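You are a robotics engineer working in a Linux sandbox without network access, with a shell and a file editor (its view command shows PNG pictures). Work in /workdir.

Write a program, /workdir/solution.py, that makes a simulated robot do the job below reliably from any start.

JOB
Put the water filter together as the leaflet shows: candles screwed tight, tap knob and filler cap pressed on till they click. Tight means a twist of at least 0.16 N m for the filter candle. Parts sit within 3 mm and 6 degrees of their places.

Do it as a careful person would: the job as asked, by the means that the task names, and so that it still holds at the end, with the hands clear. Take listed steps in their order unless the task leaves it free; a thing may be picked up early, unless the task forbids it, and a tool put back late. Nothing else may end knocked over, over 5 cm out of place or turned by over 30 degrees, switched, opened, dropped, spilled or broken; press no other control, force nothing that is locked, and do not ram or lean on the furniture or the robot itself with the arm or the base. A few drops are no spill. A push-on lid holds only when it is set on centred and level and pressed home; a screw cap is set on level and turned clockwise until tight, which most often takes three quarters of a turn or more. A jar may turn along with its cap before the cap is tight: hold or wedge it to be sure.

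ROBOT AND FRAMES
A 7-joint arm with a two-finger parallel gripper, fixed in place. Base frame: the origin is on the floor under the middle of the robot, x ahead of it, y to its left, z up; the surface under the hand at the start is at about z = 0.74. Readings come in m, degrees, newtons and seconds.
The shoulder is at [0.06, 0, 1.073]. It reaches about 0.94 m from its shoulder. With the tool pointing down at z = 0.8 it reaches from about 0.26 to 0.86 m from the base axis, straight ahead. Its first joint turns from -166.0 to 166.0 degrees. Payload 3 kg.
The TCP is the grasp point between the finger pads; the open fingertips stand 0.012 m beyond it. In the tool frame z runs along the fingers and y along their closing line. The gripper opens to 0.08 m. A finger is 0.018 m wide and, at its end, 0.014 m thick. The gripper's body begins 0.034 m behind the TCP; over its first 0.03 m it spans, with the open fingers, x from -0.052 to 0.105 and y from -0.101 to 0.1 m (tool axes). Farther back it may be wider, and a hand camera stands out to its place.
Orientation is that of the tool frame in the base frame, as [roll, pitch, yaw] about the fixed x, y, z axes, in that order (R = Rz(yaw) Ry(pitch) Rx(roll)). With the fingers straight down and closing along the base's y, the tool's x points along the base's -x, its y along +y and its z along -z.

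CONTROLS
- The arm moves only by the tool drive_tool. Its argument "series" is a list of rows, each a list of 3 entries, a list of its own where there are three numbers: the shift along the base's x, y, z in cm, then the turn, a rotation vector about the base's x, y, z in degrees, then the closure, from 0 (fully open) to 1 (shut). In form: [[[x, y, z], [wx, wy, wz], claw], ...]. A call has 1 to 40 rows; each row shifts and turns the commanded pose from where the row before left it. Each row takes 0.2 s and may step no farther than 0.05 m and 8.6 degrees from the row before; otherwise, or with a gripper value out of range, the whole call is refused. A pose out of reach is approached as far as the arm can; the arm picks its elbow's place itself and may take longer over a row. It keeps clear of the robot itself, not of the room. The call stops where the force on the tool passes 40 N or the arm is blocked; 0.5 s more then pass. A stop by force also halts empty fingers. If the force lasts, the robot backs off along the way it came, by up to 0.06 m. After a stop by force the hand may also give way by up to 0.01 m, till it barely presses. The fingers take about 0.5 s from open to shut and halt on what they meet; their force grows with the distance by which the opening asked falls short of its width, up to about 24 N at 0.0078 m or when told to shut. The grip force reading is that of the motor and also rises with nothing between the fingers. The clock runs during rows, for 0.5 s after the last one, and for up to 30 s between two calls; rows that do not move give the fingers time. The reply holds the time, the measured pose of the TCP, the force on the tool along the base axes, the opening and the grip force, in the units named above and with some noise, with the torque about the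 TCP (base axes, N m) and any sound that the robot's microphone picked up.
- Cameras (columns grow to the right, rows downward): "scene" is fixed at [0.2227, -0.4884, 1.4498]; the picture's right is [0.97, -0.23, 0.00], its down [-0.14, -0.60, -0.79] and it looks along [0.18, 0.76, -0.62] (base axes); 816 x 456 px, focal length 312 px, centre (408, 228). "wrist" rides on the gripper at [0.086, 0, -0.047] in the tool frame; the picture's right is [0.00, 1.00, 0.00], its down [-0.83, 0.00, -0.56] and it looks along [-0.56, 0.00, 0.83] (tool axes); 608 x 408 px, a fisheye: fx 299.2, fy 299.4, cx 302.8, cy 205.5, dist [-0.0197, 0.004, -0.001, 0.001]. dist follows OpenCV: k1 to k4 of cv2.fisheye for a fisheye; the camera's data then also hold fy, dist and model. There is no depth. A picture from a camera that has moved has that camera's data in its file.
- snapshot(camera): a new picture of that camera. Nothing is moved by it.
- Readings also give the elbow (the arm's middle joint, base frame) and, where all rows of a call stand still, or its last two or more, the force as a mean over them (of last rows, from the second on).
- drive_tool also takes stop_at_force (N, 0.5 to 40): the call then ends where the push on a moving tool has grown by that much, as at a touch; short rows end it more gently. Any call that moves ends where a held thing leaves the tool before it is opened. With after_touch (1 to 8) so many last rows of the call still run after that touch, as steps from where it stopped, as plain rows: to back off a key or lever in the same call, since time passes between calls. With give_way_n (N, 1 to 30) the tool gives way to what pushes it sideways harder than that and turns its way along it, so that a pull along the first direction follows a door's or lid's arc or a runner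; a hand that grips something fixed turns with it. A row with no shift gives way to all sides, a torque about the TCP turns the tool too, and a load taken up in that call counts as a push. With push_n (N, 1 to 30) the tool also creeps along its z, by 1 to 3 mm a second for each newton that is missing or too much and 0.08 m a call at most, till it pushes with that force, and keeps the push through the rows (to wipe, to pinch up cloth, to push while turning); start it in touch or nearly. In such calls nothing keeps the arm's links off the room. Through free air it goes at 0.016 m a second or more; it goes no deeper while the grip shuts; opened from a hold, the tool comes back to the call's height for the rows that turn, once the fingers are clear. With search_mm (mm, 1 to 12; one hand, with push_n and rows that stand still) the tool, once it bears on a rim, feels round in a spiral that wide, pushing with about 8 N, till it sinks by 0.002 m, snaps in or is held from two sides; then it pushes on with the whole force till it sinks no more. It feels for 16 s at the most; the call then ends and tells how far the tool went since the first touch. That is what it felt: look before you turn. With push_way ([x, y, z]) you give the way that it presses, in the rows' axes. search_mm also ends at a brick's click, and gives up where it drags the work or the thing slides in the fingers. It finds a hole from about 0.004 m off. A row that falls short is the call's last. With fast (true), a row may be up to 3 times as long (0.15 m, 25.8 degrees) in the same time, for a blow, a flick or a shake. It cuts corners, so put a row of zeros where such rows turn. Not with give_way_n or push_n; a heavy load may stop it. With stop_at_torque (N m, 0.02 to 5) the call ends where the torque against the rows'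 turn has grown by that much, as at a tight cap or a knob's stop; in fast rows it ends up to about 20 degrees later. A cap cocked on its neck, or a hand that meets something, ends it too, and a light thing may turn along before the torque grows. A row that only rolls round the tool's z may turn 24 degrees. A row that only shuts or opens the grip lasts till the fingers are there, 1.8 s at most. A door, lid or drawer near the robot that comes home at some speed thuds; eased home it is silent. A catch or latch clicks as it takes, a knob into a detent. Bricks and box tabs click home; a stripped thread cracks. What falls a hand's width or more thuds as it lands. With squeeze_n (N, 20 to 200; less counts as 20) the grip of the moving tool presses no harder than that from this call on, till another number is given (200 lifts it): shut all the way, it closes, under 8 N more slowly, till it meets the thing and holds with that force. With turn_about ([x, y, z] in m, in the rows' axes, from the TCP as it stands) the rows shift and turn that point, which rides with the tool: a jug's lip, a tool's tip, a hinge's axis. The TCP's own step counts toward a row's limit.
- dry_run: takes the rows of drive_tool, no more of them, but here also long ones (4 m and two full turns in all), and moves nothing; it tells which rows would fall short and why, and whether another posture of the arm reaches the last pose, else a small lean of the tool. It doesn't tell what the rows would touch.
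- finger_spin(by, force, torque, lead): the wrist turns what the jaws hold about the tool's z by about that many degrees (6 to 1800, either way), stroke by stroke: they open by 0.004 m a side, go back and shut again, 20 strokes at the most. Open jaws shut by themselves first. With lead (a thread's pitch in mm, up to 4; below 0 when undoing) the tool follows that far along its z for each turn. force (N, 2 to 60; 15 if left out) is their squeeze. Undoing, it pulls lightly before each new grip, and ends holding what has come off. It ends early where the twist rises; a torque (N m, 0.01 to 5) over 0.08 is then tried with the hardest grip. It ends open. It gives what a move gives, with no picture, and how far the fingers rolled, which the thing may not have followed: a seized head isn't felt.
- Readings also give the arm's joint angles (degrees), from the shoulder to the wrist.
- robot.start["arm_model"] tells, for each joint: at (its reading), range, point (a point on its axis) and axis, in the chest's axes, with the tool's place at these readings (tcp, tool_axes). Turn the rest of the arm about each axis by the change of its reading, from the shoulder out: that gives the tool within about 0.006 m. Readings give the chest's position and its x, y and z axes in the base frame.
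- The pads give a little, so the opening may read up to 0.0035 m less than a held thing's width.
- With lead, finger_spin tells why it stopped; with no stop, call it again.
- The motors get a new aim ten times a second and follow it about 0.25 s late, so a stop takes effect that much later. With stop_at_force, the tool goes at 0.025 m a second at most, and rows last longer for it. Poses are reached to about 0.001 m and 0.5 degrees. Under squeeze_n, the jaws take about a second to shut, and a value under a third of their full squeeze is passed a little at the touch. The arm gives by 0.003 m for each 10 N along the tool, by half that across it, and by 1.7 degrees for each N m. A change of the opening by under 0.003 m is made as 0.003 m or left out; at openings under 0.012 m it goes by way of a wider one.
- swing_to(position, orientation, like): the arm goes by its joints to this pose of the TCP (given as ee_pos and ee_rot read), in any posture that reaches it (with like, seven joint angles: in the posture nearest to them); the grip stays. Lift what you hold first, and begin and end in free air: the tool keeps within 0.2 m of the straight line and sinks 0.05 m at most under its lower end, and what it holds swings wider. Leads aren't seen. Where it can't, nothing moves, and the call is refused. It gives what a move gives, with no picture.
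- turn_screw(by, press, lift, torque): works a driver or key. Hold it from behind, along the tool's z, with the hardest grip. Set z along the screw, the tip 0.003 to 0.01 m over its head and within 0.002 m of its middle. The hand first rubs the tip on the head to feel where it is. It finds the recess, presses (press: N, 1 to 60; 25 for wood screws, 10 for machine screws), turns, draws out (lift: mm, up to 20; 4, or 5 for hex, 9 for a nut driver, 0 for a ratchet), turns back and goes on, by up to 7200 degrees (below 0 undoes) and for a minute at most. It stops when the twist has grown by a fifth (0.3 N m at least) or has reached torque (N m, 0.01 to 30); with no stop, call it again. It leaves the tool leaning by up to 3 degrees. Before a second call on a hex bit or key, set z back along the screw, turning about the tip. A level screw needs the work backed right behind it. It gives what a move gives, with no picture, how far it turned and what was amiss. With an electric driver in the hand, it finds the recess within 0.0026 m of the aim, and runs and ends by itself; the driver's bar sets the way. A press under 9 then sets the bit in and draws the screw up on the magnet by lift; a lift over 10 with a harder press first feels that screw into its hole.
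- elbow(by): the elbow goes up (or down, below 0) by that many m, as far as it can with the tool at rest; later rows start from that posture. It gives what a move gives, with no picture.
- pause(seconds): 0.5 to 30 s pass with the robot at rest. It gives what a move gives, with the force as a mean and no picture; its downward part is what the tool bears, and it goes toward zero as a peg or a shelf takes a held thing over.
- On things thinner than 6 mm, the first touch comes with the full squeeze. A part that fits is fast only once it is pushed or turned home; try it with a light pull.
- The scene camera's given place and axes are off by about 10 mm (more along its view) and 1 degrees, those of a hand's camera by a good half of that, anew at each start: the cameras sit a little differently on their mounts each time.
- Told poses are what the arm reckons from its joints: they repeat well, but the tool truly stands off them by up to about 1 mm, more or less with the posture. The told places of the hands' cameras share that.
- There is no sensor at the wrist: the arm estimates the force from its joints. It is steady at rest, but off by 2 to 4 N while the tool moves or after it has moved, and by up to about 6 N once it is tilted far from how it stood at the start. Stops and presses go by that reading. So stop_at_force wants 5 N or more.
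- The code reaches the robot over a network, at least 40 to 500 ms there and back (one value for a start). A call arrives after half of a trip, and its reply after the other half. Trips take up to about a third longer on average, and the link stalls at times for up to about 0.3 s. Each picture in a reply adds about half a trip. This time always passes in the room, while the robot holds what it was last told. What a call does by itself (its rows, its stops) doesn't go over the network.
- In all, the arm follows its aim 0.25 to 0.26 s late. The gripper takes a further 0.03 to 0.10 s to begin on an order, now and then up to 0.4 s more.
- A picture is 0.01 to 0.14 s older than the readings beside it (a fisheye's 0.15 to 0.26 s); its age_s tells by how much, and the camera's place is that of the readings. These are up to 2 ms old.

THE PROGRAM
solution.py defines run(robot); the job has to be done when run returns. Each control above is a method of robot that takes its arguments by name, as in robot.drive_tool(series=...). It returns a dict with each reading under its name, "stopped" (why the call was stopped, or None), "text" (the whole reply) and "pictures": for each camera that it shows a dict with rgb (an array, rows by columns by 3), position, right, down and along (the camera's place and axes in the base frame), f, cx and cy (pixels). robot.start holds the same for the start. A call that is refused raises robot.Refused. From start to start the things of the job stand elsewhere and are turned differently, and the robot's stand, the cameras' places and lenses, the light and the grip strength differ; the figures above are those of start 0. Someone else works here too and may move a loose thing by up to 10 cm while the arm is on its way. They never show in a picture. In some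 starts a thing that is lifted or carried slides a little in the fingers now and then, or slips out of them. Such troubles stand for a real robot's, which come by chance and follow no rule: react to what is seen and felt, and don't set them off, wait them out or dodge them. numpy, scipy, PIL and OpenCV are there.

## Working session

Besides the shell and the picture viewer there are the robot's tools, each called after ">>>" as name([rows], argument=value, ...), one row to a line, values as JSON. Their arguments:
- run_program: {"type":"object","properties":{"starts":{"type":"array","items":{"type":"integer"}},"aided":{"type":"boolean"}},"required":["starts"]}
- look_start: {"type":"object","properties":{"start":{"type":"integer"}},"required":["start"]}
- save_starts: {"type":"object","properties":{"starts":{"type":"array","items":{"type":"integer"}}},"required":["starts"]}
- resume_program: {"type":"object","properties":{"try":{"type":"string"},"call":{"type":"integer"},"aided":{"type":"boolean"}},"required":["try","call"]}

Start 0 reads:
t: 0.0
ee_pos: [0.3542, 0.4326, 1.0587]
ee_rot: [-179.9, 0.0, 179.9]
ft_force: [0.0, 0.0, 0.0]
wrist_torque: [0.0, 0.0, 0.0]
opening: 0.0799
finger_force: 0.0
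joint angles: [55.6, -3.3, 0.1, 124.4, -0.1, 59.0, 55.9]
elbow: [0.096, 0.0531, 1.393]
chest position: [0.0, -0.0, 1.0731]
chest axes: [[1.0, 0.0004, 0.0], [-0.0004, 1.0, 0.0], [0.0, 0.0, 1.0]]
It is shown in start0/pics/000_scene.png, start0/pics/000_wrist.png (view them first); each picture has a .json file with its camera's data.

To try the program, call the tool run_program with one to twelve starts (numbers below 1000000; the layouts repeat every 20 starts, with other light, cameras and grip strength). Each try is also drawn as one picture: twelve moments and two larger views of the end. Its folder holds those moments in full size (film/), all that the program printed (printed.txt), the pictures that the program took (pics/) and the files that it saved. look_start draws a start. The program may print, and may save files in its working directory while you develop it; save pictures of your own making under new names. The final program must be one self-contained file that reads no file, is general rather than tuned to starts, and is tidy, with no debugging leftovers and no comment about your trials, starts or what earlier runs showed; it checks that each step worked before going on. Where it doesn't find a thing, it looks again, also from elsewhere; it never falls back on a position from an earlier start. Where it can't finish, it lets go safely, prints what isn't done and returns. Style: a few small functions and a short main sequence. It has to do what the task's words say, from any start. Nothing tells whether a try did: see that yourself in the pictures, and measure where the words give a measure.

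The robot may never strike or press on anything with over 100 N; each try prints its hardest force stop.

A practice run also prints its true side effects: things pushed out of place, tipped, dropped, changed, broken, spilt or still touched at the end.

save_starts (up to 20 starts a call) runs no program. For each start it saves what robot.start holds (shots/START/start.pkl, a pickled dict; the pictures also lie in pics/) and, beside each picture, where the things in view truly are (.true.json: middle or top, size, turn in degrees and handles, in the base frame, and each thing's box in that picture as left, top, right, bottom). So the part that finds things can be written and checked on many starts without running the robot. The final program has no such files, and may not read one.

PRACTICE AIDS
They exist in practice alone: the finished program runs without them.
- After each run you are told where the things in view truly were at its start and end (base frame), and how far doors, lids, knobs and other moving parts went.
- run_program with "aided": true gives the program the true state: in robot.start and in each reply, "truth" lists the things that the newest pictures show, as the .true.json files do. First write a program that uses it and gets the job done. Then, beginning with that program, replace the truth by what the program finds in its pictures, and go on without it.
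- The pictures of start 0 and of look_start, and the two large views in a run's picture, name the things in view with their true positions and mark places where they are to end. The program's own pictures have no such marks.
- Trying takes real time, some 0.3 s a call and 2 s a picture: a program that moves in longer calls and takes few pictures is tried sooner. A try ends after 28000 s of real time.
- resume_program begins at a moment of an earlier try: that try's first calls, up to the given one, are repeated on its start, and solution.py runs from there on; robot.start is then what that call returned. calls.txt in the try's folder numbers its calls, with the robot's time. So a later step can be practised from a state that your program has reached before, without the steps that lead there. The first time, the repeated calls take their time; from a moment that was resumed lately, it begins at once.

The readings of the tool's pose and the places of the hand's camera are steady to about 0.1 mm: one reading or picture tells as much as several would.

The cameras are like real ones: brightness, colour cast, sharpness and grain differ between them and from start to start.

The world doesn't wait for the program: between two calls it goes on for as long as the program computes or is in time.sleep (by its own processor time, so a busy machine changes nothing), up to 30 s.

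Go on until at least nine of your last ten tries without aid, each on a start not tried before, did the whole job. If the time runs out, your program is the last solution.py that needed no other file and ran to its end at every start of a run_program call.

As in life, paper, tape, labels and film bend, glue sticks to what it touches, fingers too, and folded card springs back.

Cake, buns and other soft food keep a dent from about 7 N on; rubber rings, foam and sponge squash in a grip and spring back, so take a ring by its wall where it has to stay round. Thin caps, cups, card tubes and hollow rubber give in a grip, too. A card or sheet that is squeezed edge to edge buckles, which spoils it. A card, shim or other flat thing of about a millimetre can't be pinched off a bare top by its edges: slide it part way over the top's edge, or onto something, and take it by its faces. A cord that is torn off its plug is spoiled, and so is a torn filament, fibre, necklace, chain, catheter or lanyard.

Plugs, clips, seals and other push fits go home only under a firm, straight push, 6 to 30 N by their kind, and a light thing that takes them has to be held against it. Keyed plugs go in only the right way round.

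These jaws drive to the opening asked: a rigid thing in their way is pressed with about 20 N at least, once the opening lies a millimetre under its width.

```bash
cd /workdir; ls -laR . | head -50; cat start0/pics/*.json; nproc; free -g; python3 -V
```

```text
.:
total 16
drwxr-xr-x  4 agent agent 4096 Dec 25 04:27 .
drwxr-xr-x 22 root  root  4096 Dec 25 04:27 ..
drwxr-xr-x  2 agent agent 4096 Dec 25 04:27 pics
drwxr-xr-x  3 agent agent 4096 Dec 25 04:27 start0

./pics:
total 8
drwxr-xr-x 2 agent agent 4096 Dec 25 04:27 .
drwxr-xr-x 4 agent agent 4096 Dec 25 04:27 ..

./start0:
total 12
drwxr-xr-x 3 agent agent 4096 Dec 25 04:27 .
drwxr-xr-x 4 agent agent 4096 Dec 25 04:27 ..
drwxr-xr-x 2 agent agent 4096 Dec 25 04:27 pics

./start0/pics:
total 784
drwxr-xr-x 2 agent agent   4096 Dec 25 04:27 .
drwxr-xr-x 3 agent agent   4096 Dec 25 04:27 ..
-rw-r--r-- 1 agent agent    198 Jan  1  1970 000_scene.json
-rw-r--r-- 1 agent agent 460590 Jan  1  1970 000_scene.png
-rw-r--r-- 1 agent agent    270 Jan  1  1970 000_wrist.json
-rw-r--r-- 1 agent agent 320146 Jan  1  1970 000_wrist.png
{"position": [0.2227, -0.4884, 1.4498], "right": [0.9737, -0.2277, 0.0], "down": [-0.141, -0.6029, -0.7853], "along": [0.1788, 0.7647, -0.6191], "f": 312.1, "cx": 408.0, "cy": 228.0, "age_s": 0.072}{"position": [0.269, 0.4323, 1.1065], "right": [0.0016, 1.0, -0.0016], "down": [0.8268, -0.0004, 0.5624], "along": [0.5624, -0.0023, -0.8268], "f": 299.2, "cx": 302.8, "cy": 205.5, "fy": 299.4, "dist": [-0.0197, 0.004, -0.001, 0.001], "model": "fisheye", "age_s": 0.186}2
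               total        used        free      shared  buff/cache   available
Mem:               3           0           3           0           0           3
Swap:              0           0           0
Python 3.13.15
```

View /workdir/start0/pics/000_scene.png

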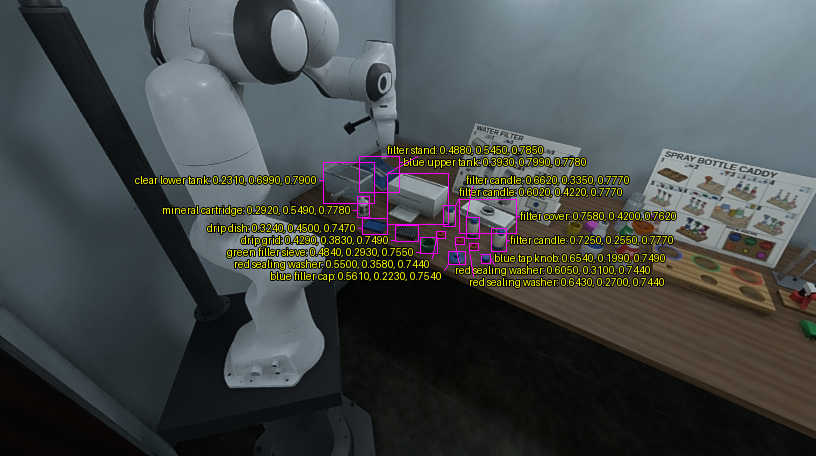

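View /workdir/start0/pics/000_wrist.png

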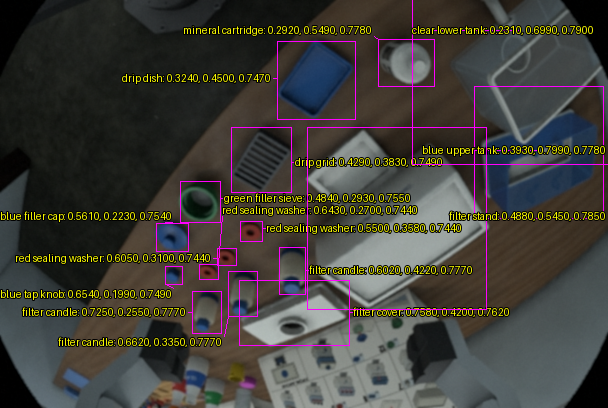

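>>> save_starts(starts=[0,1,2,3,4,5,6,7,8,9,10,11,12,13,14,15,16,17,18,19])

```text
shots/0: start.pkl, pics/000_scene.true.json, pics/000_wrist.true.json
shots/1: start.pkl, pics/000_scene.true.json, pics/000_wrist.true.json
shots/2: start.pkl, pics/000_scene.true.json, pics/000_wrist.true.json
shots/3: start.pkl, pics/000_scene.true.json, pics/000_wrist.true.json
shots/4: start.pkl, pics/000_scene.true.json, pics/000_wrist.true.json
shots/5: start.pkl, pics/000_scene.true.json, pics/000_wrist.true.json
shots/6: start.pkl, pics/000_scene.true.json, pics/000_wrist.true.json
shots/7: start.pkl, pics/000_scene.true.json, pics/000_wrist.true.json
shots/8: start.pkl, pics/000_scene.true.json, pics/000_wrist.true.json
shots/9: start.pkl, pics/000_scene.true.json, pics/000_wrist.true.json
shots/10: start.pkl, pics/000_scene.true.json, pics/000_wrist.true.json
shots/11: start.pkl, pics/000_scene.true.json, pics/000_wrist.true.json
shots/12: start.pkl, pics/000_scene.true.json, pics/000_wrist.true.json
shots/13: start.pkl, pics/000_scene.true.json, pics/000_wrist.true.json
shots/14: start.pkl, pics/000_scene.true.json, pics/000_wrist.true.json
shots/15: start.pkl, pics/000_scene.true.json, pics/000_wrist.true.json
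shots/16: start.pkl, pics/000_scene.true.json, pics/000_wrist.true.json
shots/17: start.pkl, pics/000_scene.true.json, pics/000_wrist.true.json
shots/18: start.pkl, pics/000_scene.true.json, pics/000_wrist.true.json
shots/19: start.pkl, pics/000_scene.true.json, pics/000_wrist.true.json
```

>>> look_start(start=1)

```text
t: 0.0
ee_pos: [0.0742, 0.5342, 1.0698]
ee_rot: [179.9, -0.1, -179.9]
ft_force: [0.0, 0.0, 0.0]
wrist_torque: [0.0, 0.0, 0.0]
opening: 0.0799
finger_force: 0.1
joint angles: [86.5, -2.2, 1.9, 121.4, 0.1, 60.7, 88.3]
elbow: [0.0619, 0.0701, 1.3918]
chest position: [0.0, 0.0002, 1.073]
chest axes: [[1.0, 0.0004, 0.0], [-0.0004, 1.0, 0.0], [0.0, 0.0, 1.0]]
pictures: runs/002_start1/pics/000_scene.png, runs/002_start1/pics/000_wrist.png
```

```bash
cd /workdir; ls -R shots/0 runs; cat shots/0/pics/000_scene.true.json; echo; python3 -c "
import pickle
s=pickle.load(open('shots/0/start.pkl','rb'))
for k,v in s.items():
    if k=='pictures':
        for c,p in v.items(): print(c,{a:(b if a!='rgb' else b.shape) for a,b in p.items()})
    else: print(k,v)
"; pip list 2>/dev/null
```

```text
runs:
002_start1

runs/002_start1:
pics

runs/002_start1/pics:
000_scene.json
000_scene.png
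000_wrist.json
000_wrist.png

shots/0:
pics
start.pkl

shots/0/pics:
000_scene.json
000_scene.png
000_scene.true.json
000_wrist.json
000_wrist.png
000_wrist.true.json
{"time_s": 0.0, "things": [{"name": "drip dish", "centre": [0.324, 0.45, 0.747], "size": [0.08, 0.056, 0.014], "yaw": -34.0, "tilt": 0, "foot_top_z": [0.74, 0.754], "box": [362, 218, 387, 234]}, {"name": "drip grid", "centre": [0.429, 0.383, 0.749], "size": [0.072, 0.048, 0.019], "yaw": -34.0, "tilt": 0, "foot_top_z": [0.74, 0.759], "box": [395, 225, 418, 241]}, {"name": "clear lower tank", "centre": [0.231, 0.699, 0.79], "size": [0.196, 0.156, 0.1], "yaw": -44.0, "tilt": 0, "foot_top_z": [0.74, 0.84], "box": [323, 162, 374, 203]}, {"name": "mineral cartridge", "centre": [0.292, 0.549, 0.778], "size": [0.044, 0.044, 0.077], "yaw": -42.0, "tilt": 0, "foot_top_z": [0.74, 0.817], "box": [357, 196, 369, 217]}, {"name": "blue upper tank", "centre": [0.393, 0.799, 0.778], "size": [0.201, 0.101, 0.076], "yaw": -66.0, "tilt": 0, "foot_top_z": [0.74, 0.816], "box": [359, 156, 399, 192]}, {"name": "red sealing washer", "centre": [0.55, 0.358, 0.744], "size": [0.032, 0.032, 0.008], "yaw": -12.0, "tilt": 0, "foot_top_z": [0.74, 0.748], "box": [436, 231, 445, 238]}, {"name": "red sealing washer", "centre": [0.605, 0.31, 0.744], "size": [0.032, 0.032, 0.008], "yaw": -53.0, "tilt": 0, "foot_top_z": [0.74, 0.748], "box": [455, 237, 464, 244]}, {"name": "red sealing washer", "centre": [0.643, 0.27, 0.744], "size": [0.032, 0.032, 0.008], "yaw": -40.0, "tilt": 0, "foot_top_z": [0.74, 0.748], "box": [469, 243, 478, 250]}, {"name": "filter cover", "centre": [0.758, 0.42, 0.762], "size": [0.201, 0.101, 0.044], "yaw": -54.0, "tilt": 0, "foot_top_z": [0.74, 0.784], "box": [459, 199, 516, 233]}, {"name": "green filler sieve", "centre":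 [0.484, 0.293, 0.755], "size": [0.057, 0.057, 0.031], "yaw": -56.0, "tilt": 0, "foot_top_z": [0.74, 0.771], "box": [420, 237, 437, 253]}, {"name": "blue tap knob", "centre": [0.654, 0.199, 0.749], "size": [0.026, 0.026, 0.018], "yaw": -48.0, "tilt": 0, "foot_top_z": [0.74, 0.758], "box": [481, 254, 490, 263]}, {"name": "filter candle", "centre": [0.602, 0.422, 0.777], "size": [0.04, 0.04, 0.074], "yaw": -52.0, "tilt": 0, "foot_top_z": [0.74, 0.814], "box": [443, 205, 455, 226]}, {"name": "filter candle", "centre": [0.662, 0.335, 0.777], "size": [0.04, 0.04, 0.074], "yaw": -54.0, "tilt": 0, "foot_top_z": [0.74, 0.814], "box": [466, 217, 479, 238]}, {"name": "filter candle", "centre": [0.725, 0.255, 0.777], "size": [0.04, 0.04, 0.074], "yaw": -61.0, "tilt": 0, "foot_top_z": [0.74, 0.814], "box": [491, 228, 506, 251]}, {"name": "blue filler cap", "centre": [0.561, 0.223, 0.754], "size": [0.056, 0.056, 0.029], "yaw": -45.0, "tilt": 0, "foot_top_z": [0.74, 0.769], "box": [448, 251, 465, 264]}, {"name": "filter stand", "centre": [0.488, 0.545, 0.785], "size": [0.216, 0.194, 0.091], "yaw": -45.0, "tilt": 0, "foot_top_z": [0.74, 0.831], "box": [387, 173, 448, 224]}]}
stopped None
text t: 0.0
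ee_pos: [0.3542, 0.4326, 1.0587]
ee_rot: [-179.9, 0.0, 179.9]
ft_force: [0.0, 0.0, 0.0]
wrist_torque: [0.0, 0.0, 0.0]
opening: 0.0799
finger_force: 0.0
joint angles: [55.6, -3.3, 0.1, 124.4, -0.1, 59.0, 55.9]
elbow: [0.096, 0.0531, 1.393]
chest position: [0.0, -0.0, 1.0731]
chest axes: [[1.0, 0.0004, 0.0], [-0.0004, 1.0, 0.0], [0.0, 0.0, 1.0]]
t 0.0
ee_pos [0.3542, 0.4326, 1.0587]
ee_rot [-179.9, 0.0, 179.9]
ft_force [0.0, 0.0, 0.0]
wrist_torque [0.0, 0.0, 0.0]
opening 0.0799
finger_force 0.0
joint angles [55.6, -3.3, 0.1, 124.4, -0.1, 59.0, 55.9]
elbow [0.096, 0.0531, 1.393]
chest position [0.0, -0.0, 1.0731]
chest axes [[1.0, 0.0004, 0.0], [-0.0004, 1.0, 0.0], [0.0, 0.0, 1.0]]
scene {'position': array([ 0.2227, -0.4884,  1.4498]), 'right': array([ 0.9737, -0.2277,  0.    ]), 'down': array([-0.141 , -0.6029, -0.7853]), 'along': array([ 0.1788,  0.7647, -0.6191]), 'f': 312.1, 'cx': 408.0, 'cy': 228.0, 'age_s': 0.072, 'rgb': (456, 816, 3)}
wrist {'position': array([0.269 , 0.4323, 1.1065]), 'right': array([ 0.0016,  1.    , -0.0016]), 'down': array([ 8.268e-01, -4.000e-04,  5.624e-01]), 'along': array([ 0.5624, -0.0023, -0.8268]), 'f': 299.2, 'cx': 302.8, 'cy': 205.5, 'fy': 299.4, 'dist': array([-0.0197,  0.004 , -0.001 ,  0.001 ]), 'model': 'fisheye', 'age_s': 0.186, 'rgb': (408, 608, 3)}
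arm_model {'at': [55.63, -3.34, 0.13, 124.43, -0.07, 58.98, 55.88], 'range': [[-164.0, 164.0], [-99.0, 99.0], [-164.0, 164.0], [6.0, 174.0], [-164.0, 164.0], [-33.0, 179.0], [-209.0, 119.0]], 'point': [[0.06, 0.0, 0.0], [0.06, 0.0, 0.0], [0.0496, -0.0152, 0.3155], [0.096, 0.0529, 0.3203], [0.305, 0.36, 0.1926], [0.305, 0.36, 0.1926], [0.3545, 0.4326, 0.0855]], 'axis': [[0.0, 0.0, 1.0], [-0.8254, 0.5646, 0.0], [-0.0328, -0.048, 0.9983], [-0.8267, 0.5627, -0.0001], [0.4819, 0.7079, -0.5164], [-0.827, 0.5622, -0.0011], [0.0002, -0.0016, -1.0]], 'slides': [False, False, False, False, False, False, False], 'tcp': [0.3545, 0.4324, -0.0145], 'tool_axes': [[-1.0, 0.0015, -0.0002], [0.0015, 1.0, -0.0016], [0.0002, -0.0016, -1.0]]}
```

View /workdir/runs/002_start1/pics/000_scene.png

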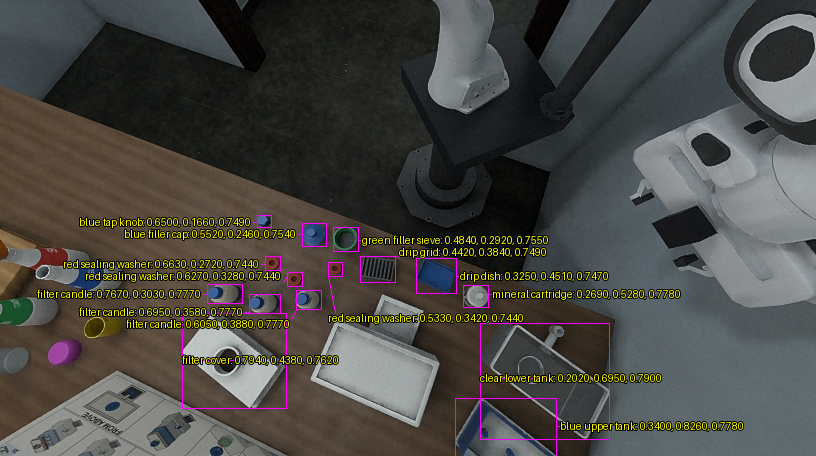

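View /workdir/runs/002_start1/pics/000_wrist.png

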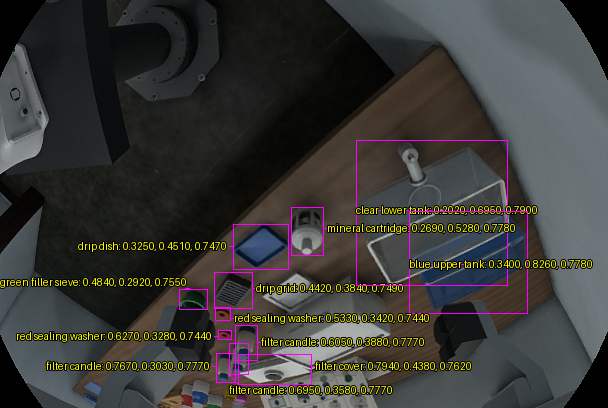

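```bash
cd /workdir; cat > lay.py <<'E'
import json,pickle,numpy as np,cv2
ims=[];iw=[]
for i in range(20):
    s=pickle.load(open(f'shots/{i}/start.pkl','rb'))
    T={}
    for c in('scene','wrist'):
        for t in json.load(open(f'shots/{i}/pics/000_{c}.true.json'))['things']:
            T[(t['name'],tuple(t['centre']))]=t
    print(i,s['ee_pos'],s['ee_rot'],s['chest position'],np.round(s['scene']['position'],2),s['scene']['f'],s['wrist']['f'], len(T))
    print('   ','; '.join(f"{k[0].split()[-1]} {k[1][0]:.2f},{k[1][1]:.2f},{t['foot_top_z'][0]} {t['yaw']:.0f}" for k,t in sorted(T.items())))
    ims.append(cv2.resize(s['scene']['rgb'][...,::-1],(490,274),interpolation=cv2.INTER_AREA))
    iw.append(cv2.resize(s['wrist']['rgb'][...,::-1],(456,306),interpolation=cv2.INTER_AREA))
cv2.imwrite('pics/all_scene.png',np.vstack([np.hstack(ims[r*4:r*4+4]) for r in range(5)]))
cv2.imwrite('pics/all_wrist.png',np.vstack([np.hstack(iw[r*4:r*4+4]) for r in range(5)]))
E
python3 lay.py
```

```text
Traceback (most recent call last):
  File "/workdir/lay.py", line 9, in <module>
    print(i,s['ee_pos'],s['ee_rot'],s['chest position'],np.round(s['scene']['position'],2),s['scene']['f'],s['wrist']['f'], len(T))
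                                                                 ~^^^^^^^^^
KeyError: 'scene'
```

View /workdir/pics/all_scene.png

```text
The path /workdir/pics/all_scene.png does not exist. Please provide a valid path.
```

View /workdir/pics/all_wrist.png

```text
The path /workdir/pics/all_wrist.png does not exist. Please provide a valid path.
```

```bash
cd /workdir; sed -i "s/s\['scene'\]/s['pictures']['scene']/g; s/s\['wrist'\]/s['pictures']['wrist']/g" lay.py; python3 lay.py
```

```text
0 [0.3542, 0.4326, 1.0587] [-179.9, 0.0, 179.9] [0.0, -0.0, 1.0731] [ 0.22 -0.49  1.45] 312.1 299.2 16
    cap 0.56,0.22,0.74 -45; knob 0.65,0.20,0.74 -48; tank 0.39,0.80,0.74 -66; tank 0.23,0.70,0.74 -44; dish 0.32,0.45,0.74 -34; grid 0.43,0.38,0.74 -34; candle 0.60,0.42,0.74 -52; candle 0.66,0.34,0.74 -54; candle 0.72,0.26,0.74 -61; cover 0.76,0.42,0.74 -54; stand 0.49,0.55,0.74 -45; sieve 0.48,0.29,0.74 -56; cartridge 0.29,0.55,0.74 -42; washer 0.55,0.36,0.74 -12; washer 0.60,0.31,0.74 -53; washer 0.64,0.27,0.74 -40
1 [0.0742, 0.5342, 1.0698] [179.9, -0.1, -179.9] [0.0, 0.0002, 1.073] [0.4  0.5  1.44] 297.7 299.2 15
    cap 0.55,0.25,0.74 -45; knob 0.65,0.17,0.74 -58; tank 0.34,0.83,0.74 -60; tank 0.20,0.69,0.74 -60; dish 0.33,0.45,0.74 -48; grid 0.44,0.38,0.74 -32; candle 0.60,0.39,0.74 -50; candle 0.69,0.36,0.74 -25; candle 0.77,0.30,0.74 -69; cover 0.79,0.44,0.74 -57; sieve 0.48,0.29,0.74 -41; cartridge 0.27,0.53,0.74 -43; washer 0.53,0.34,0.74 -39; washer 0.63,0.33,0.74 -36; washer 0.66,0.27,0.74 -69
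2 [0.0647, 0.4781, 1.05] [-179.9, 0.0, 180.0] [-0.0001, -0.0, 1.0732] [0.4  0.65 1.45] 360.7 299.2 15
    cap 0.58,0.23,0.74 -39; knob 0.60,0.15,0.74 -46; tank 0.39,0.84,0.74 -19; tank 0.21,0.71,0.74 -46; dish 0.32,0.49,0.74 -12; grid 0.42,0.37,0.74 -45; candle 0.60,0.37,0.74 -56; candle 0.66,0.32,0.74 -48; candle 0.73,0.27,0.74 -54; cover 0.72,0.43,0.74 -54; sieve 0.49,0.28,0.74 -60; cartridge 0.35,0.62,0.74 -38; washer 0.52,0.37,0.74 -42; washer 0.59,0.30,0.74 -45; washer 0.69,0.24,0.74 -41
3 [0.4169, 0.3697, 1.117] [-180.0, 0.0, 180.0] [-0.0001, 0.0001, 1.073] [ 0.22 -0.49  1.29] 301.6 299.2 16
    cap 0.56,0.23,0.74 -52; knob 0.66,0.18,0.74 -39; tank 0.44,0.82,0.74 -40; tank 0.21,0.69,0.74 -41; dish 0.31,0.46,0.74 -48; grid 0.41,0.40,0.74 -50; candle 0.57,0.41,0.74 -30; candle 0.66,0.37,0.74 -44; candle 0.73,0.28,0.74 -33; cover 0.78,0.42,0.74 -56; stand 0.49,0.54,0.74 -45; sieve 0.48,0.31,0.74 -44; cartridge 0.27,0.55,0.74 -54; washer 0.55,0.35,0.74 -65; washer 0.61,0.31,0.74 -44; washer 0.69,0.23,0.74 -23
4 [0.2904, 0.4663, 1.0608] [-180.0, 0.0, -180.0] [0.0002, -0.0001, 1.073] [ 0.41 -0.49  1.45] 322.8 299.2 16
    cap 0.55,0.25,0.74 -47; knob 0.70,0.24,0.74 -9; tank 0.39,0.78,0.74 -59; tank 0.22,0.68,0.74 -34; dish 0.33,0.46,0.74 -23; grid 0.40,0.37,0.74 -38; candle 0.61,0.41,0.74 -58; candle 0.65,0.35,0.74 -52; candle 0.75,0.27,0.74 -40; cover 0.78,0.45,0.74 -47; stand 0.49,0.54,0.74 -45; sieve 0.46,0.31,0.74 -52; cartridge 0.26,0.52,0.74 -35; washer 0.52,0.36,0.74 -25; washer 0.60,0.30,0.74 -33; washer 0.65,0.20,0.74 -44
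5 [0.3986, 0.2925, 1.117] [180.0, 0.0, 179.9] [0.0, 0.0, 1.0731] [ 0.4  -0.49  1.29] 357.5 299.2 16
    cap 0.54,0.23,0.74 -49; knob 0.67,0.20,0.74 -45; tank 0.38,0.78,0.74 -65; tank 0.19,0.68,0.74 -57; dish 0.33,0.46,0.74 -58; grid 0.44,0.38,0.74 -50; candle 0.58,0.41,0.74 -67; candle 0.66,0.36,0.74 -57; candle 0.70,0.29,0.74 -20; cover 0.77,0.47,0.74 -18; stand 0.49,0.54,0.74 -45; sieve 0.48,0.29,0.74 -39; cartridge 0.28,0.54,0.74 -38; washer 0.54,0.34,0.74 -46; washer 0.61,0.25,0.74 -45; washer 0.62,0.32,0.74 -41
6 [0.3494, 0.3369, 1.0767] [-180.0, 0.0, -179.9] [-0.0001, 0.0, 1.0729] [ 0.39 -0.49  1.29] 281.2 299.2 16
    cap 0.54,0.23,0.74 -43; knob 0.62,0.14,0.74 -56; tank 0.41,0.82,0.74 -42; tank 0.21,0.69,0.74 -24; dish 0.33,0.46,0.74 -33; grid 0.43,0.36,0.74 -53; candle 0.61,0.39,0.74 -57; candle 0.67,0.36,0.74 -64; candle 0.75,0.28,0.74 -22; cover 0.77,0.47,0.74 -38; stand 0.49,0.55,0.74 -45; sieve 0.49,0.29,0.74 -37; cartridge 0.27,0.53,0.74 -47; washer 0.55,0.35,0.74 -29; washer 0.59,0.29,0.74 -43; washer 0.65,0.28,0.74 -53
7 [0.1206, 0.3991, 1.0168] [180.0, 0.0, 180.0] [-0.0, -0.0001, 1.073] [0.4  0.5  1.44] 283.0 299.2 15
    cap 0.57,0.23,0.74 -49; knob 0.65,0.14,0.74 -12; tank 0.39,0.82,0.74 -39; tank 0.19,0.67,0.74 -53; dish 0.35,0.46,0.74 -57; grid 0.44,0.39,0.74 -37; candle 0.59,0.40,0.74 -32; candle 0.66,0.33,0.74 -29; candle 0.77,0.28,0.74 -46; cover 0.71,0.43,0.74 -42; sieve 0.47,0.30,0.74 -48; cartridge 0.25,0.53,0.74 -61; washer 0.55,0.35,0.74 -21; washer 0.59,0.30,0.74 -45; washer 0.68,0.27,0.74 -48
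8 [0.4079, 0.3006, 1.0189] [180.0, 0.0, -180.0] [-0.0, 0.0, 1.073] [0.22 0.65 1.28] 244.5 299.2 16
    cap 0.56,0.23,0.74 -46; knob 0.62,0.19,0.74 -42; tank 0.40,0.79,0.74 -71; tank 0.21,0.68,0.74 -39; dish 0.29,0.50,0.74 -42; grid 0.37,0.42,0.74 -33; candle 0.57,0.42,0.74 -43; candle 0.62,0.46,0.74 -61; candle 0.70,0.30,0.74 -61; cover 0.76,0.40,0.74 -36; stand 0.49,0.55,0.74 -45; sieve 0.44,0.34,0.74 -58; cartridge 0.32,0.59,0.74 -63; washer 0.51,0.27,0.74 -13; washer 0.55,0.33,0.74 -49; washer 0.62,0.32,0.74 -21
9 [0.4213, -0.0468, 1.1192] [180.0, 0.0, 179.9] [-0.0001, 0.0, 1.0731] [ 0.22 -0.64  1.45] 310.4 299.2 15
    cap 0.57,-0.25,0.74 -86; knob 0.60,-0.35,0.74 -98; tank 0.85,0.28,0.74 -84; tank 0.66,0.36,0.74 -89; dish 0.57,0.10,0.74 -81; grid 0.56,-0.02,0.74 -101; candle 0.67,-0.34,0.74 -77; candle 0.74,-0.23,0.74 -98; candle 0.78,-0.12,0.74 -94; cover 0.84,-0.27,0.74 -87; sieve 0.55,-0.14,0.74 -98; cartridge 0.62,0.19,0.74 -70; washer 0.65,-0.26,0.74 -87; washer 0.65,-0.18,0.74 -93; washer 0.71,-0.13,0.74 -104
10 [0.2382, 0.4187, 1.0398] [179.9, 0.1, -179.9] [0.0002, 0.0, 1.073] [ 0.23 -0.49  1.45] 277.6 299.2 16
    cap 0.55,0.23,0.74 -49; knob 0.68,0.15,0.74 -71; tank 0.41,0.81,0.74 -66; tank 0.18,0.67,0.74 -39; dish 0.33,0.45,0.74 -50; grid 0.42,0.36,0.74 -61; candle 0.60,0.44,0.74 -35; candle 0.67,0.34,0.74 -42; candle 0.76,0.32,0.74 -36; cover 0.76,0.47,0.74 -46; stand 0.49,0.55,0.74 -45; sieve 0.50,0.30,0.74 -40; cartridge 0.26,0.54,0.74 -21; washer 0.58,0.37,0.74 -42; washer 0.62,0.30,0.74 -48; washer 0.71,0.27,0.74 -73
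11 [0.3531, 0.333, 1.0468] [179.9, 0.0, -179.9] [-0.0001, -0.0001, 1.073] [0.4  0.5  1.44] 244.5 299.2 16
    cap 0.55,0.24,0.74 -75; knob 0.66,0.20,0.74 -72; tank 0.42,0.82,0.74 -21; tank 0.18,0.68,0.74 -40; dish 0.34,0.47,0.74 -40; grid 0.43,0.41,0.74 -46; candle 0.59,0.38,0.74 -54; candle 0.67,0.51,0.74 -18; candle 0.69,0.31,0.74 -77; cover 0.78,0.40,0.74 -37; stand 0.49,0.55,0.74 -45; sieve 0.46,0.32,0.74 -48; cartridge 0.28,0.55,0.74 -33; washer 0.53,0.34,0.74 -32; washer 0.58,0.32,0.74 -46; washer 0.74,0.27,0.74 -36
12 [0.4835, 0.0646, 1.099] [180.0, 0.0, 180.0] [0.0, -0.0, 1.0729] [0.4  0.64 1.45] 286.7 299.2 15
    cap 0.54,0.24,0.74 -43; knob 0.68,0.17,0.74 -70; tank 0.40,0.83,0.74 -17; tank 0.23,0.69,0.74 -42; dish 0.34,0.48,0.74 -38; grid 0.41,0.38,0.74 -23; candle 0.59,0.43,0.74 -34; candle 0.64,0.35,0.74 -76; candle 0.73,0.24,0.74 -66; cover 0.73,0.46,0.74 -48; sieve 0.48,0.30,0.74 -38; cartridge 0.25,0.52,0.74 -34; washer 0.56,0.37,0.74 -47; washer 0.59,0.30,0.74 -74; washer 0.71,0.31,0.74 -23
13 [0.4652, 0.3067, 1.0975] [180.0, 0.0, 180.0] [-0.0001, -0.0001, 1.073] [0.23 0.65 1.45] 244.5 299.2 16
    cap 0.54,0.23,0.74 -53; knob 0.70,0.22,0.74 -20; tank 0.43,0.81,0.74 -48; tank 0.20,0.69,0.74 -58; dish 0.33,0.48,0.74 -38; grid 0.39,0.41,0.74 -43; candle 0.57,0.41,0.74 -37; candle 0.63,0.35,0.74 -29; candle 0.75,0.26,0.74 -39; cover 0.72,0.43,0.74 -41; stand 0.49,0.54,0.74 -45; sieve 0.48,0.30,0.74 -73; cartridge 0.26,0.53,0.74 -40; washer 0.55,0.36,0.74 -38; washer 0.63,0.24,0.74 -52; washer 0.68,0.30,0.74 -31
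14 [0.3066, 0.376, 1.0995] [-180.0, 0.0, 180.0] [0.0, -0.0001, 1.0729] [0.4  0.65 1.44] 298.4 299.2 16
    cap 0.55,0.25,0.74 -35; knob 0.72,0.20,0.74 -52; tank 0.37,0.81,0.74 -65; tank 0.19,0.69,0.74 -54; dish 0.33,0.48,0.74 -40; grid 0.40,0.39,0.74 -60; candle 0.62,0.46,0.74 -28; candle 0.64,0.35,0.74 -35; candle 0.71,0.29,0.74 -41; cover 0.77,0.38,0.74 -52; stand 0.49,0.54,0.74 -45; sieve 0.48,0.30,0.74 -43; cartridge 0.27,0.53,0.74 -55; washer 0.52,0.37,0.74 -40; washer 0.58,0.39,0.74 -44; washer 0.67,0.23,0.74 -46
15 [0.0733, 0.5237, 1.0298] [179.9, 0.0, -179.8] [-0.0001, -0.0001, 1.0729] [0.39 0.65 1.45] 288.4 299.2 15
    cap 0.55,0.24,0.74 -33; knob 0.61,0.20,0.74 -31; tank 0.37,0.84,0.74 -47; tank 0.28,0.65,0.74 -46; dish 0.36,0.47,0.74 -44; grid 0.42,0.36,0.74 -53; candle 0.60,0.41,0.74 -60; candle 0.66,0.36,0.74 -63; candle 0.74,0.28,0.74 -29; cover 0.77,0.42,0.74 -55; sieve 0.49,0.30,0.74 -42; cartridge 0.23,0.53,0.74 -30; washer 0.56,0.36,0.74 -34; washer 0.58,0.30,0.74 -65; washer 0.66,0.24,0.74 -57
16 [0.1493, 0.4779, 1.0798] [179.9, 0.0, 180.0] [0.0, -0.0002, 1.0731] [0.4  0.5  1.44] 320.1 299.2 15
    cap 0.56,0.23,0.74 -41; knob 0.74,0.18,0.74 -57; tank 0.34,0.84,0.74 -19; tank 0.20,0.70,0.74 -44; dish 0.34,0.46,0.74 -51; grid 0.44,0.37,0.74 -52; candle 0.59,0.38,0.74 -50; candle 0.66,0.35,0.74 -15; candle 0.74,0.27,0.74 -29; cover 0.77,0.39,0.74 -36; sieve 0.49,0.31,0.74 -45; cartridge 0.26,0.56,0.74 -47; washer 0.53,0.36,0.74 -42; washer 0.62,0.46,0.74 -8; washer 0.68,0.23,0.74 -23
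17 [0.4324, 0.2206, 1.0849] [179.9, 0.0, 179.9] [0.0001, -0.0, 1.073] [ 0.23 -0.64  1.45] 344.9 299.2 15
    cap 0.57,0.22,0.74 -44; knob 0.63,0.19,0.74 -53; tank 0.37,0.80,0.74 -56; tank 0.21,0.72,0.74 -42; dish 0.35,0.47,0.74 -36; grid 0.44,0.39,0.74 -49; candle 0.59,0.43,0.74 -57; candle 0.64,0.38,0.74 -61; candle 0.72,0.24,0.74 -27; cover 0.76,0.46,0.74 -39; sieve 0.49,0.30,0.74 -46; cartridge 0.25,0.55,0.74 -68; washer 0.52,0.36,0.74 -75; washer 0.58,0.33,0.74 -43; washer 0.68,0.30,0.74 -21
18 [0.219, 0.472, 1.0323] [180.0, 0.0, -179.9] [-0.0, -0.0, 1.0729] [ 0.41 -0.49  1.3 ] 335.3 299.2 16
    cap 0.56,0.24,0.74 -46; knob 0.63,0.16,0.74 -52; tank 0.35,0.82,0.74 -43; tank 0.20,0.68,0.74 -61; dish 0.34,0.48,0.74 -66; grid 0.44,0.39,0.74 -42; candle 0.59,0.42,0.74 -46; candle 0.65,0.35,0.74 -62; candle 0.72,0.24,0.74 -33; cover 0.72,0.43,0.74 -45; stand 0.49,0.55,0.74 -45; sieve 0.48,0.31,0.74 -45; cartridge 0.26,0.54,0.74 -49; washer 0.52,0.36,0.74 -59; washer 0.61,0.28,0.74 -28; washer 0.70,0.31,0.74 -52
19 [0.528, -0.0251, 1.0235] [180.0, 0.0, -179.9] [0.0002, -0.0, 1.0731] [ 0.22 -0.49  1.29] 295.1 299.2 15
    cap 0.55,0.25,0.74 -34; knob 0.72,0.26,0.74 -12; tank 0.36,0.84,0.74 -23; tank 0.19,0.67,0.74 -56; dish 0.33,0.44,0.74 -44; grid 0.41,0.38,0.74 -52; candle 0.62,0.40,0.74 -45; candle 0.73,0.38,0.74 -8; candle 0.77,0.30,0.74 -46; cover 0.75,0.54,0.74 -39; sieve 0.48,0.30,0.74 -52; cartridge 0.26,0.53,0.74 -62; washer 0.53,0.37,0.74 -52; washer 0.60,0.32,0.74 -45; washer 0.68,0.30,0.74 -33
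```

View /workdir/pics/all_scene.png

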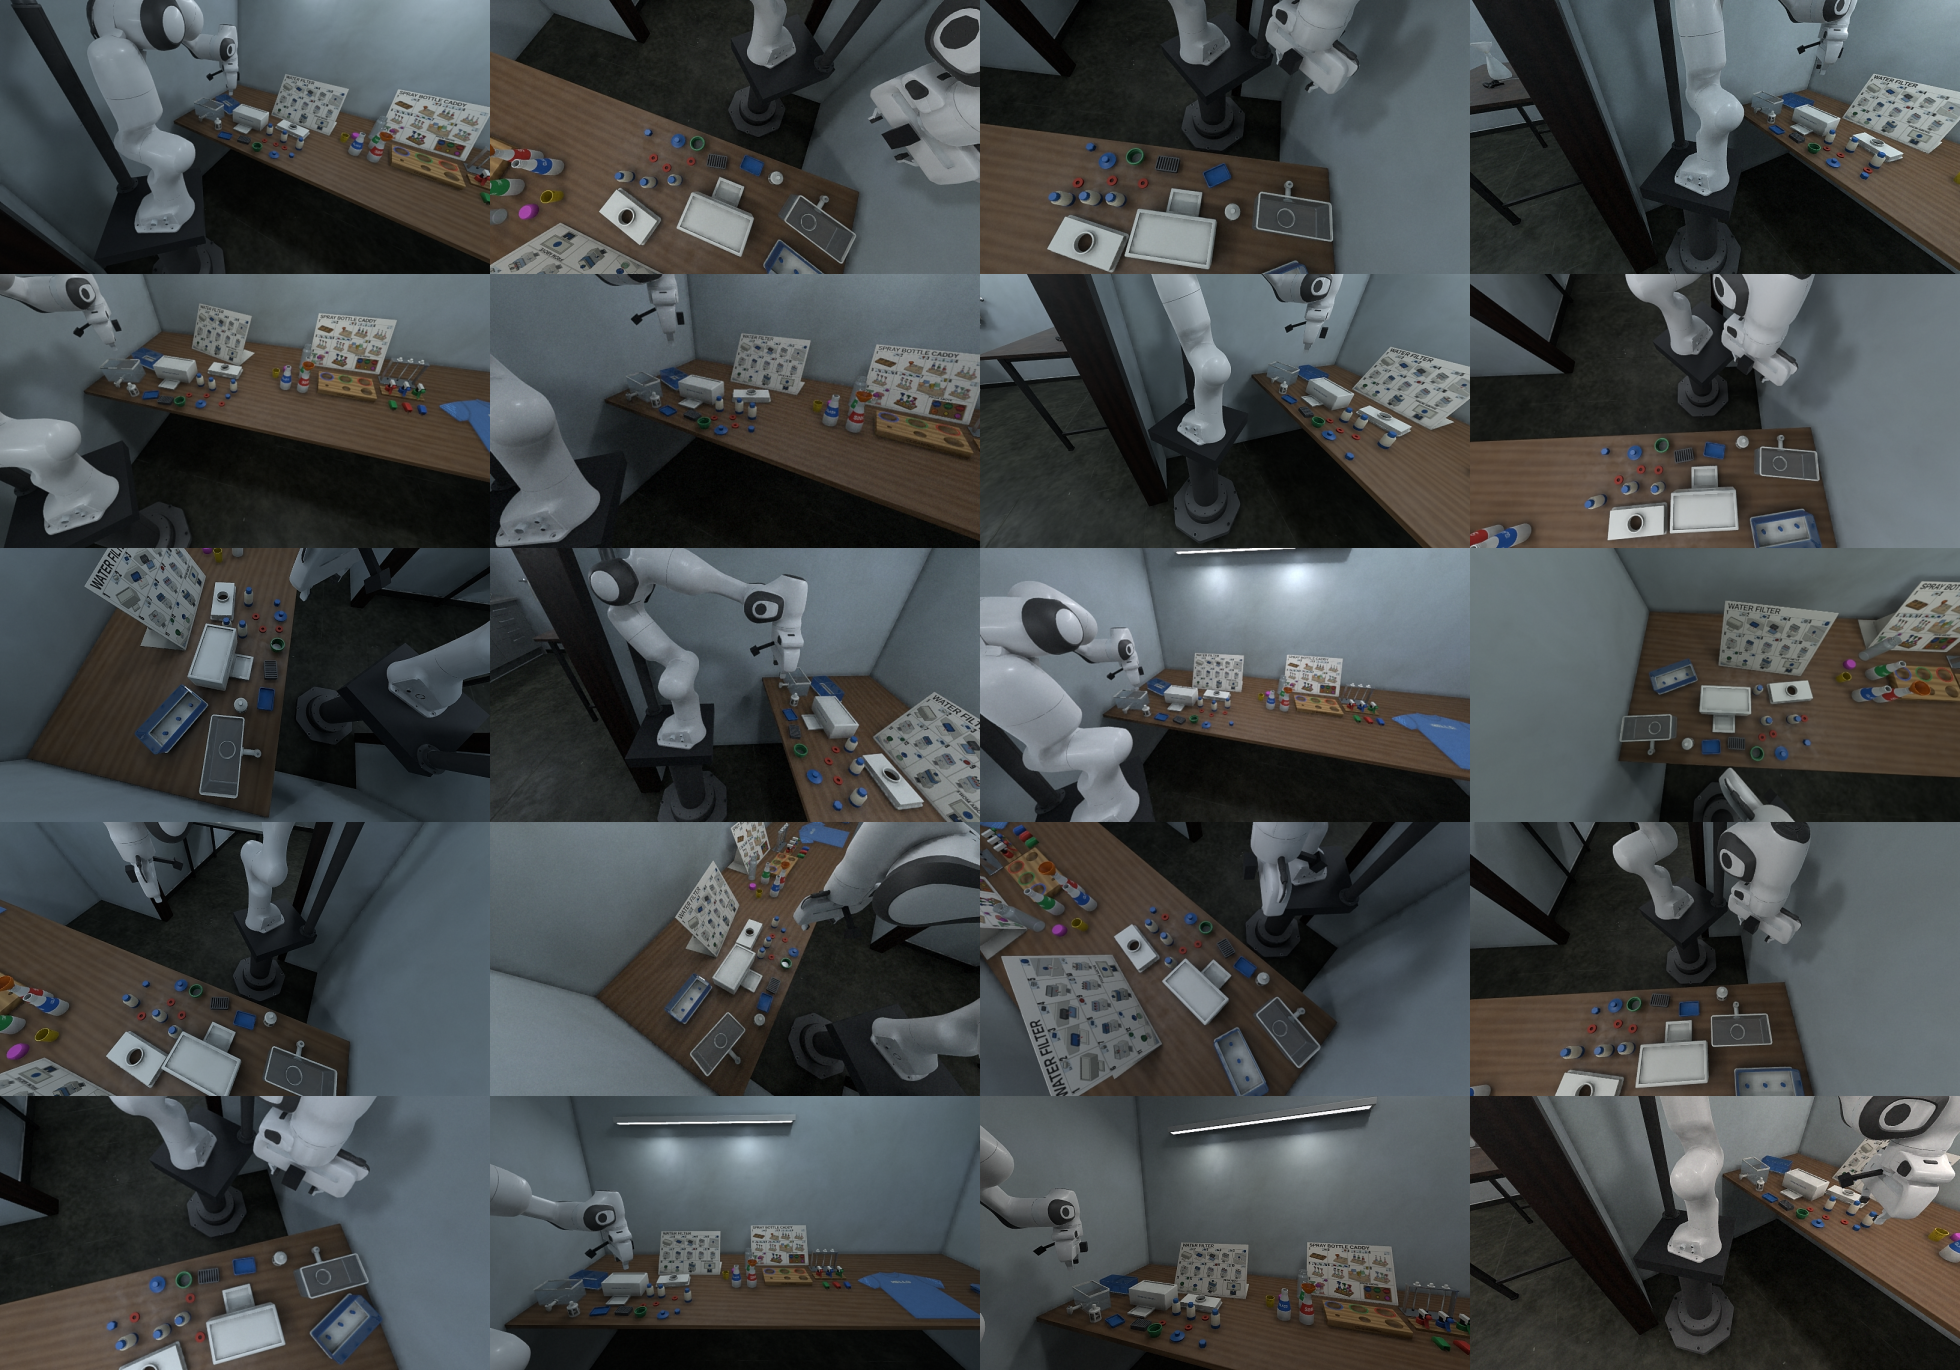

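View /workdir/pics/all_wrist.png

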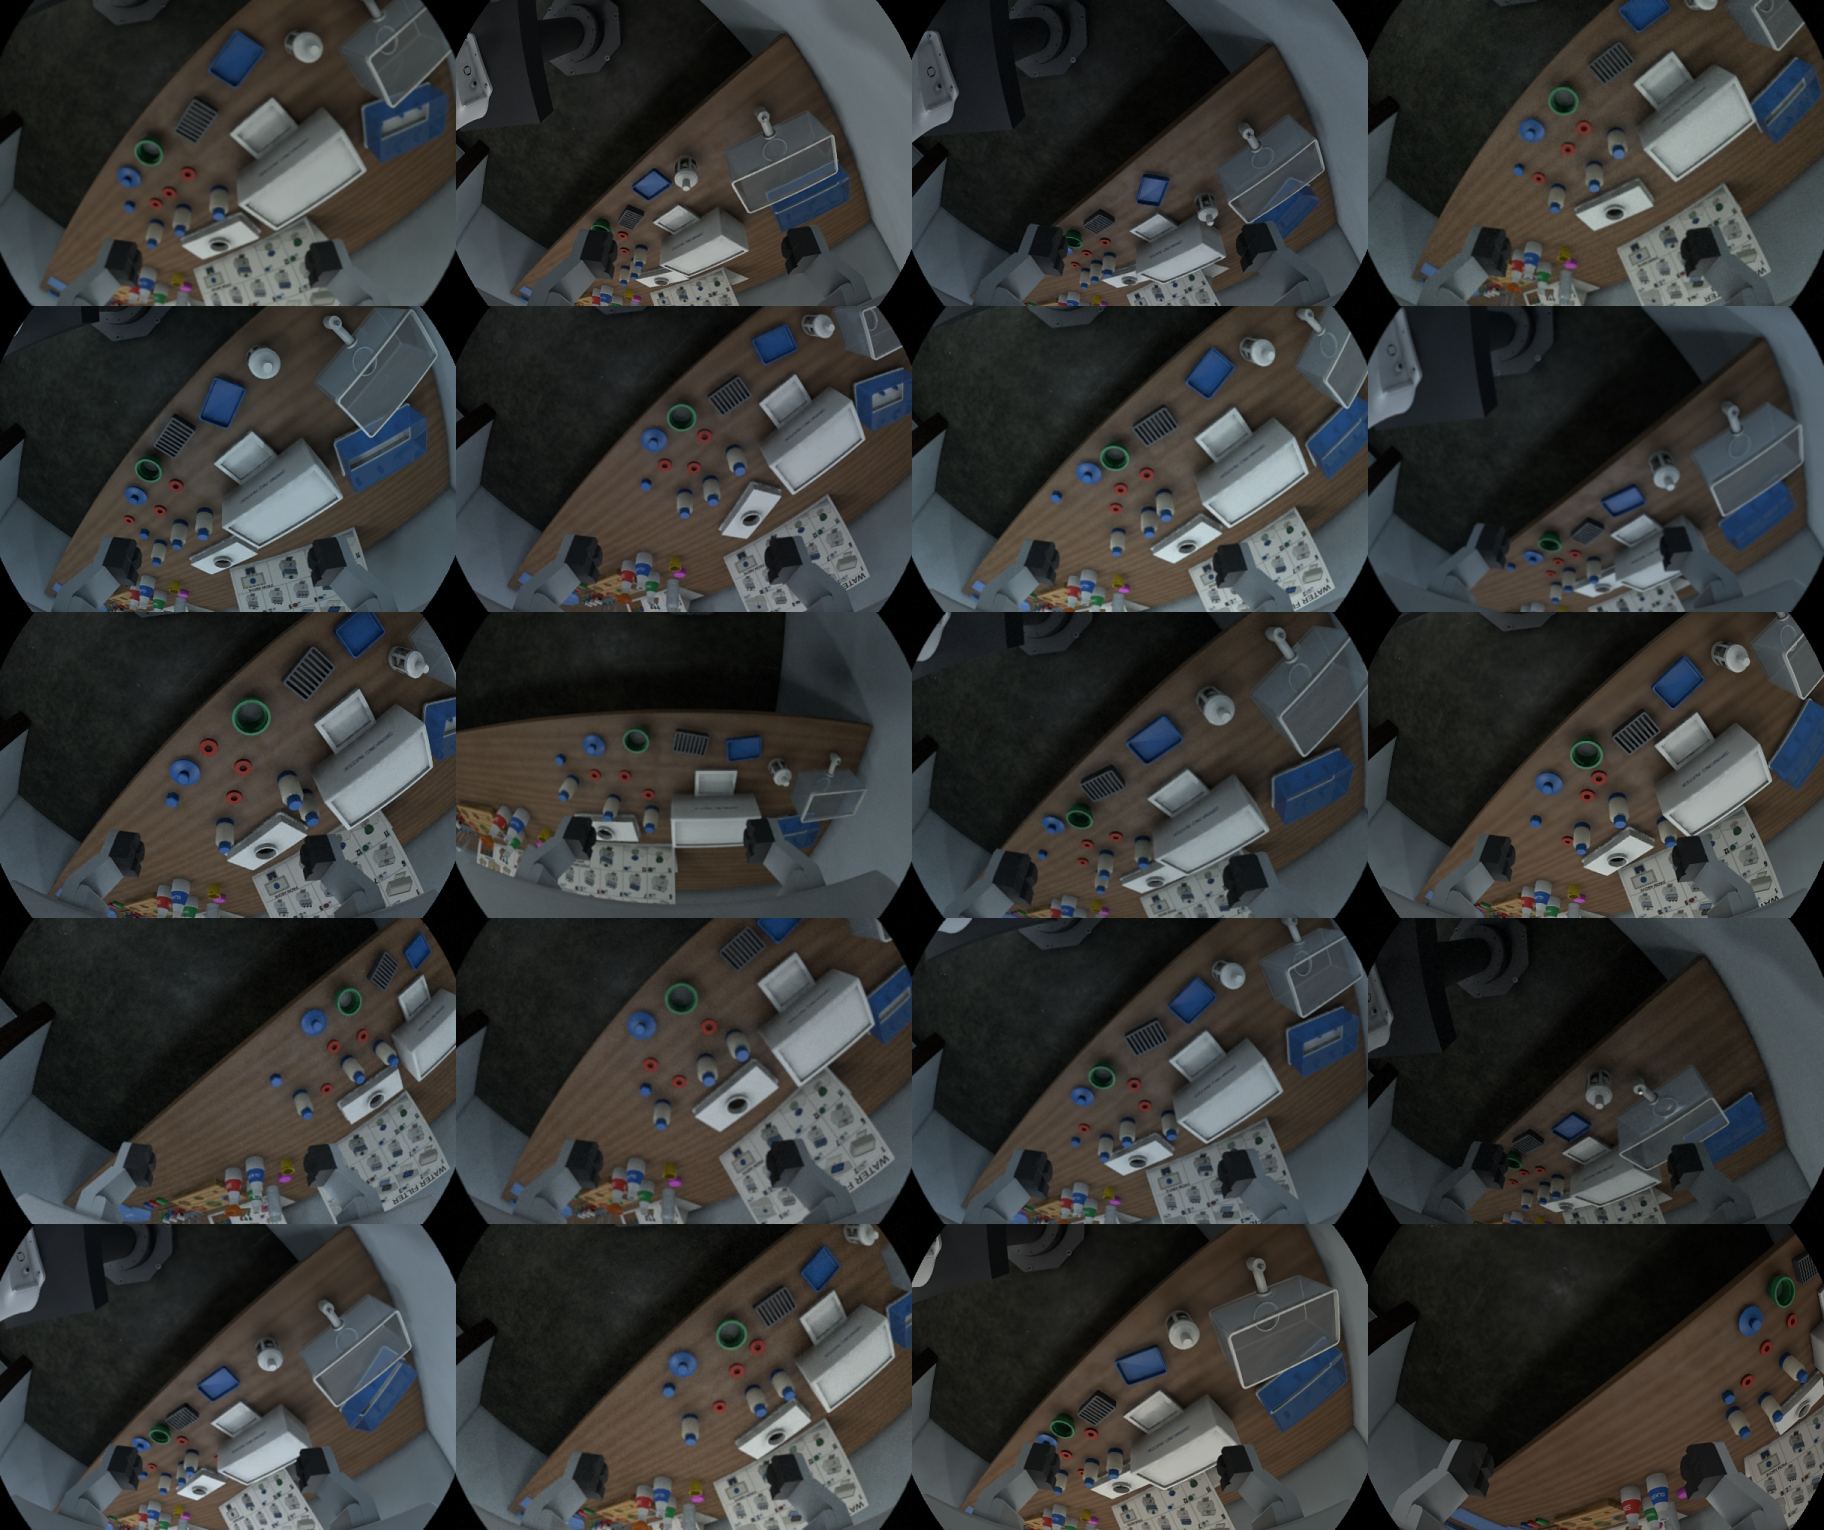

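```bash
cd /workdir; python3 -c "
import cv2
for i,(x0,y0,x1,y1) in {11:(350,60,650,260),14:(0,180,330,456),6:(560,100,816,300)}.items():
    im=cv2.imread(f'shots/{i}/pics/000_scene.png')[y0:y1,x0:x1]
    im=cv2.convertScaleAbs(im,alpha=1.6)
    cv2.imwrite(f'pics/leaf{i}.png',cv2.resize(im,None,fx=4,fy=4,interpolation=cv2.INTER_CUBIC))
"; cat shots/11/pics/000_scene.json; cat shots/14/pics/000_scene.json;  cat shots/6/pics/000_scene.json
```

```text
{"position": [0.4028, 0.503, 1.4446], "right": [0.7255, -0.6882, 0.0], "down": [-0.6611, -0.6969, -0.278], "along": [0.1913, 0.2017, -0.9606], "f": 244.5, "cx": 408.0, "cy": 228.0, "age_s": 0.022}{"position": [0.3997, 0.6455, 1.4448], "right": [-0.9987, 0.0506, 0.0], "down": [0.0483, 0.9526, -0.3004], "along": [-0.0152, -0.3, -0.9538], "f": 298.4, "cx": 408.0, "cy": 228.0, "age_s": 0.029}{"position": [0.3944, -0.4893, 1.2901], "right": [0.8853, 0.4649, 0.0], "down": [0.2767, -0.5269, -0.8037], "along": [-0.3737, 0.7115, -0.5951], "f": 281.2, "cx": 408.0, "cy": 228.0, "age_s": 0.085}
```

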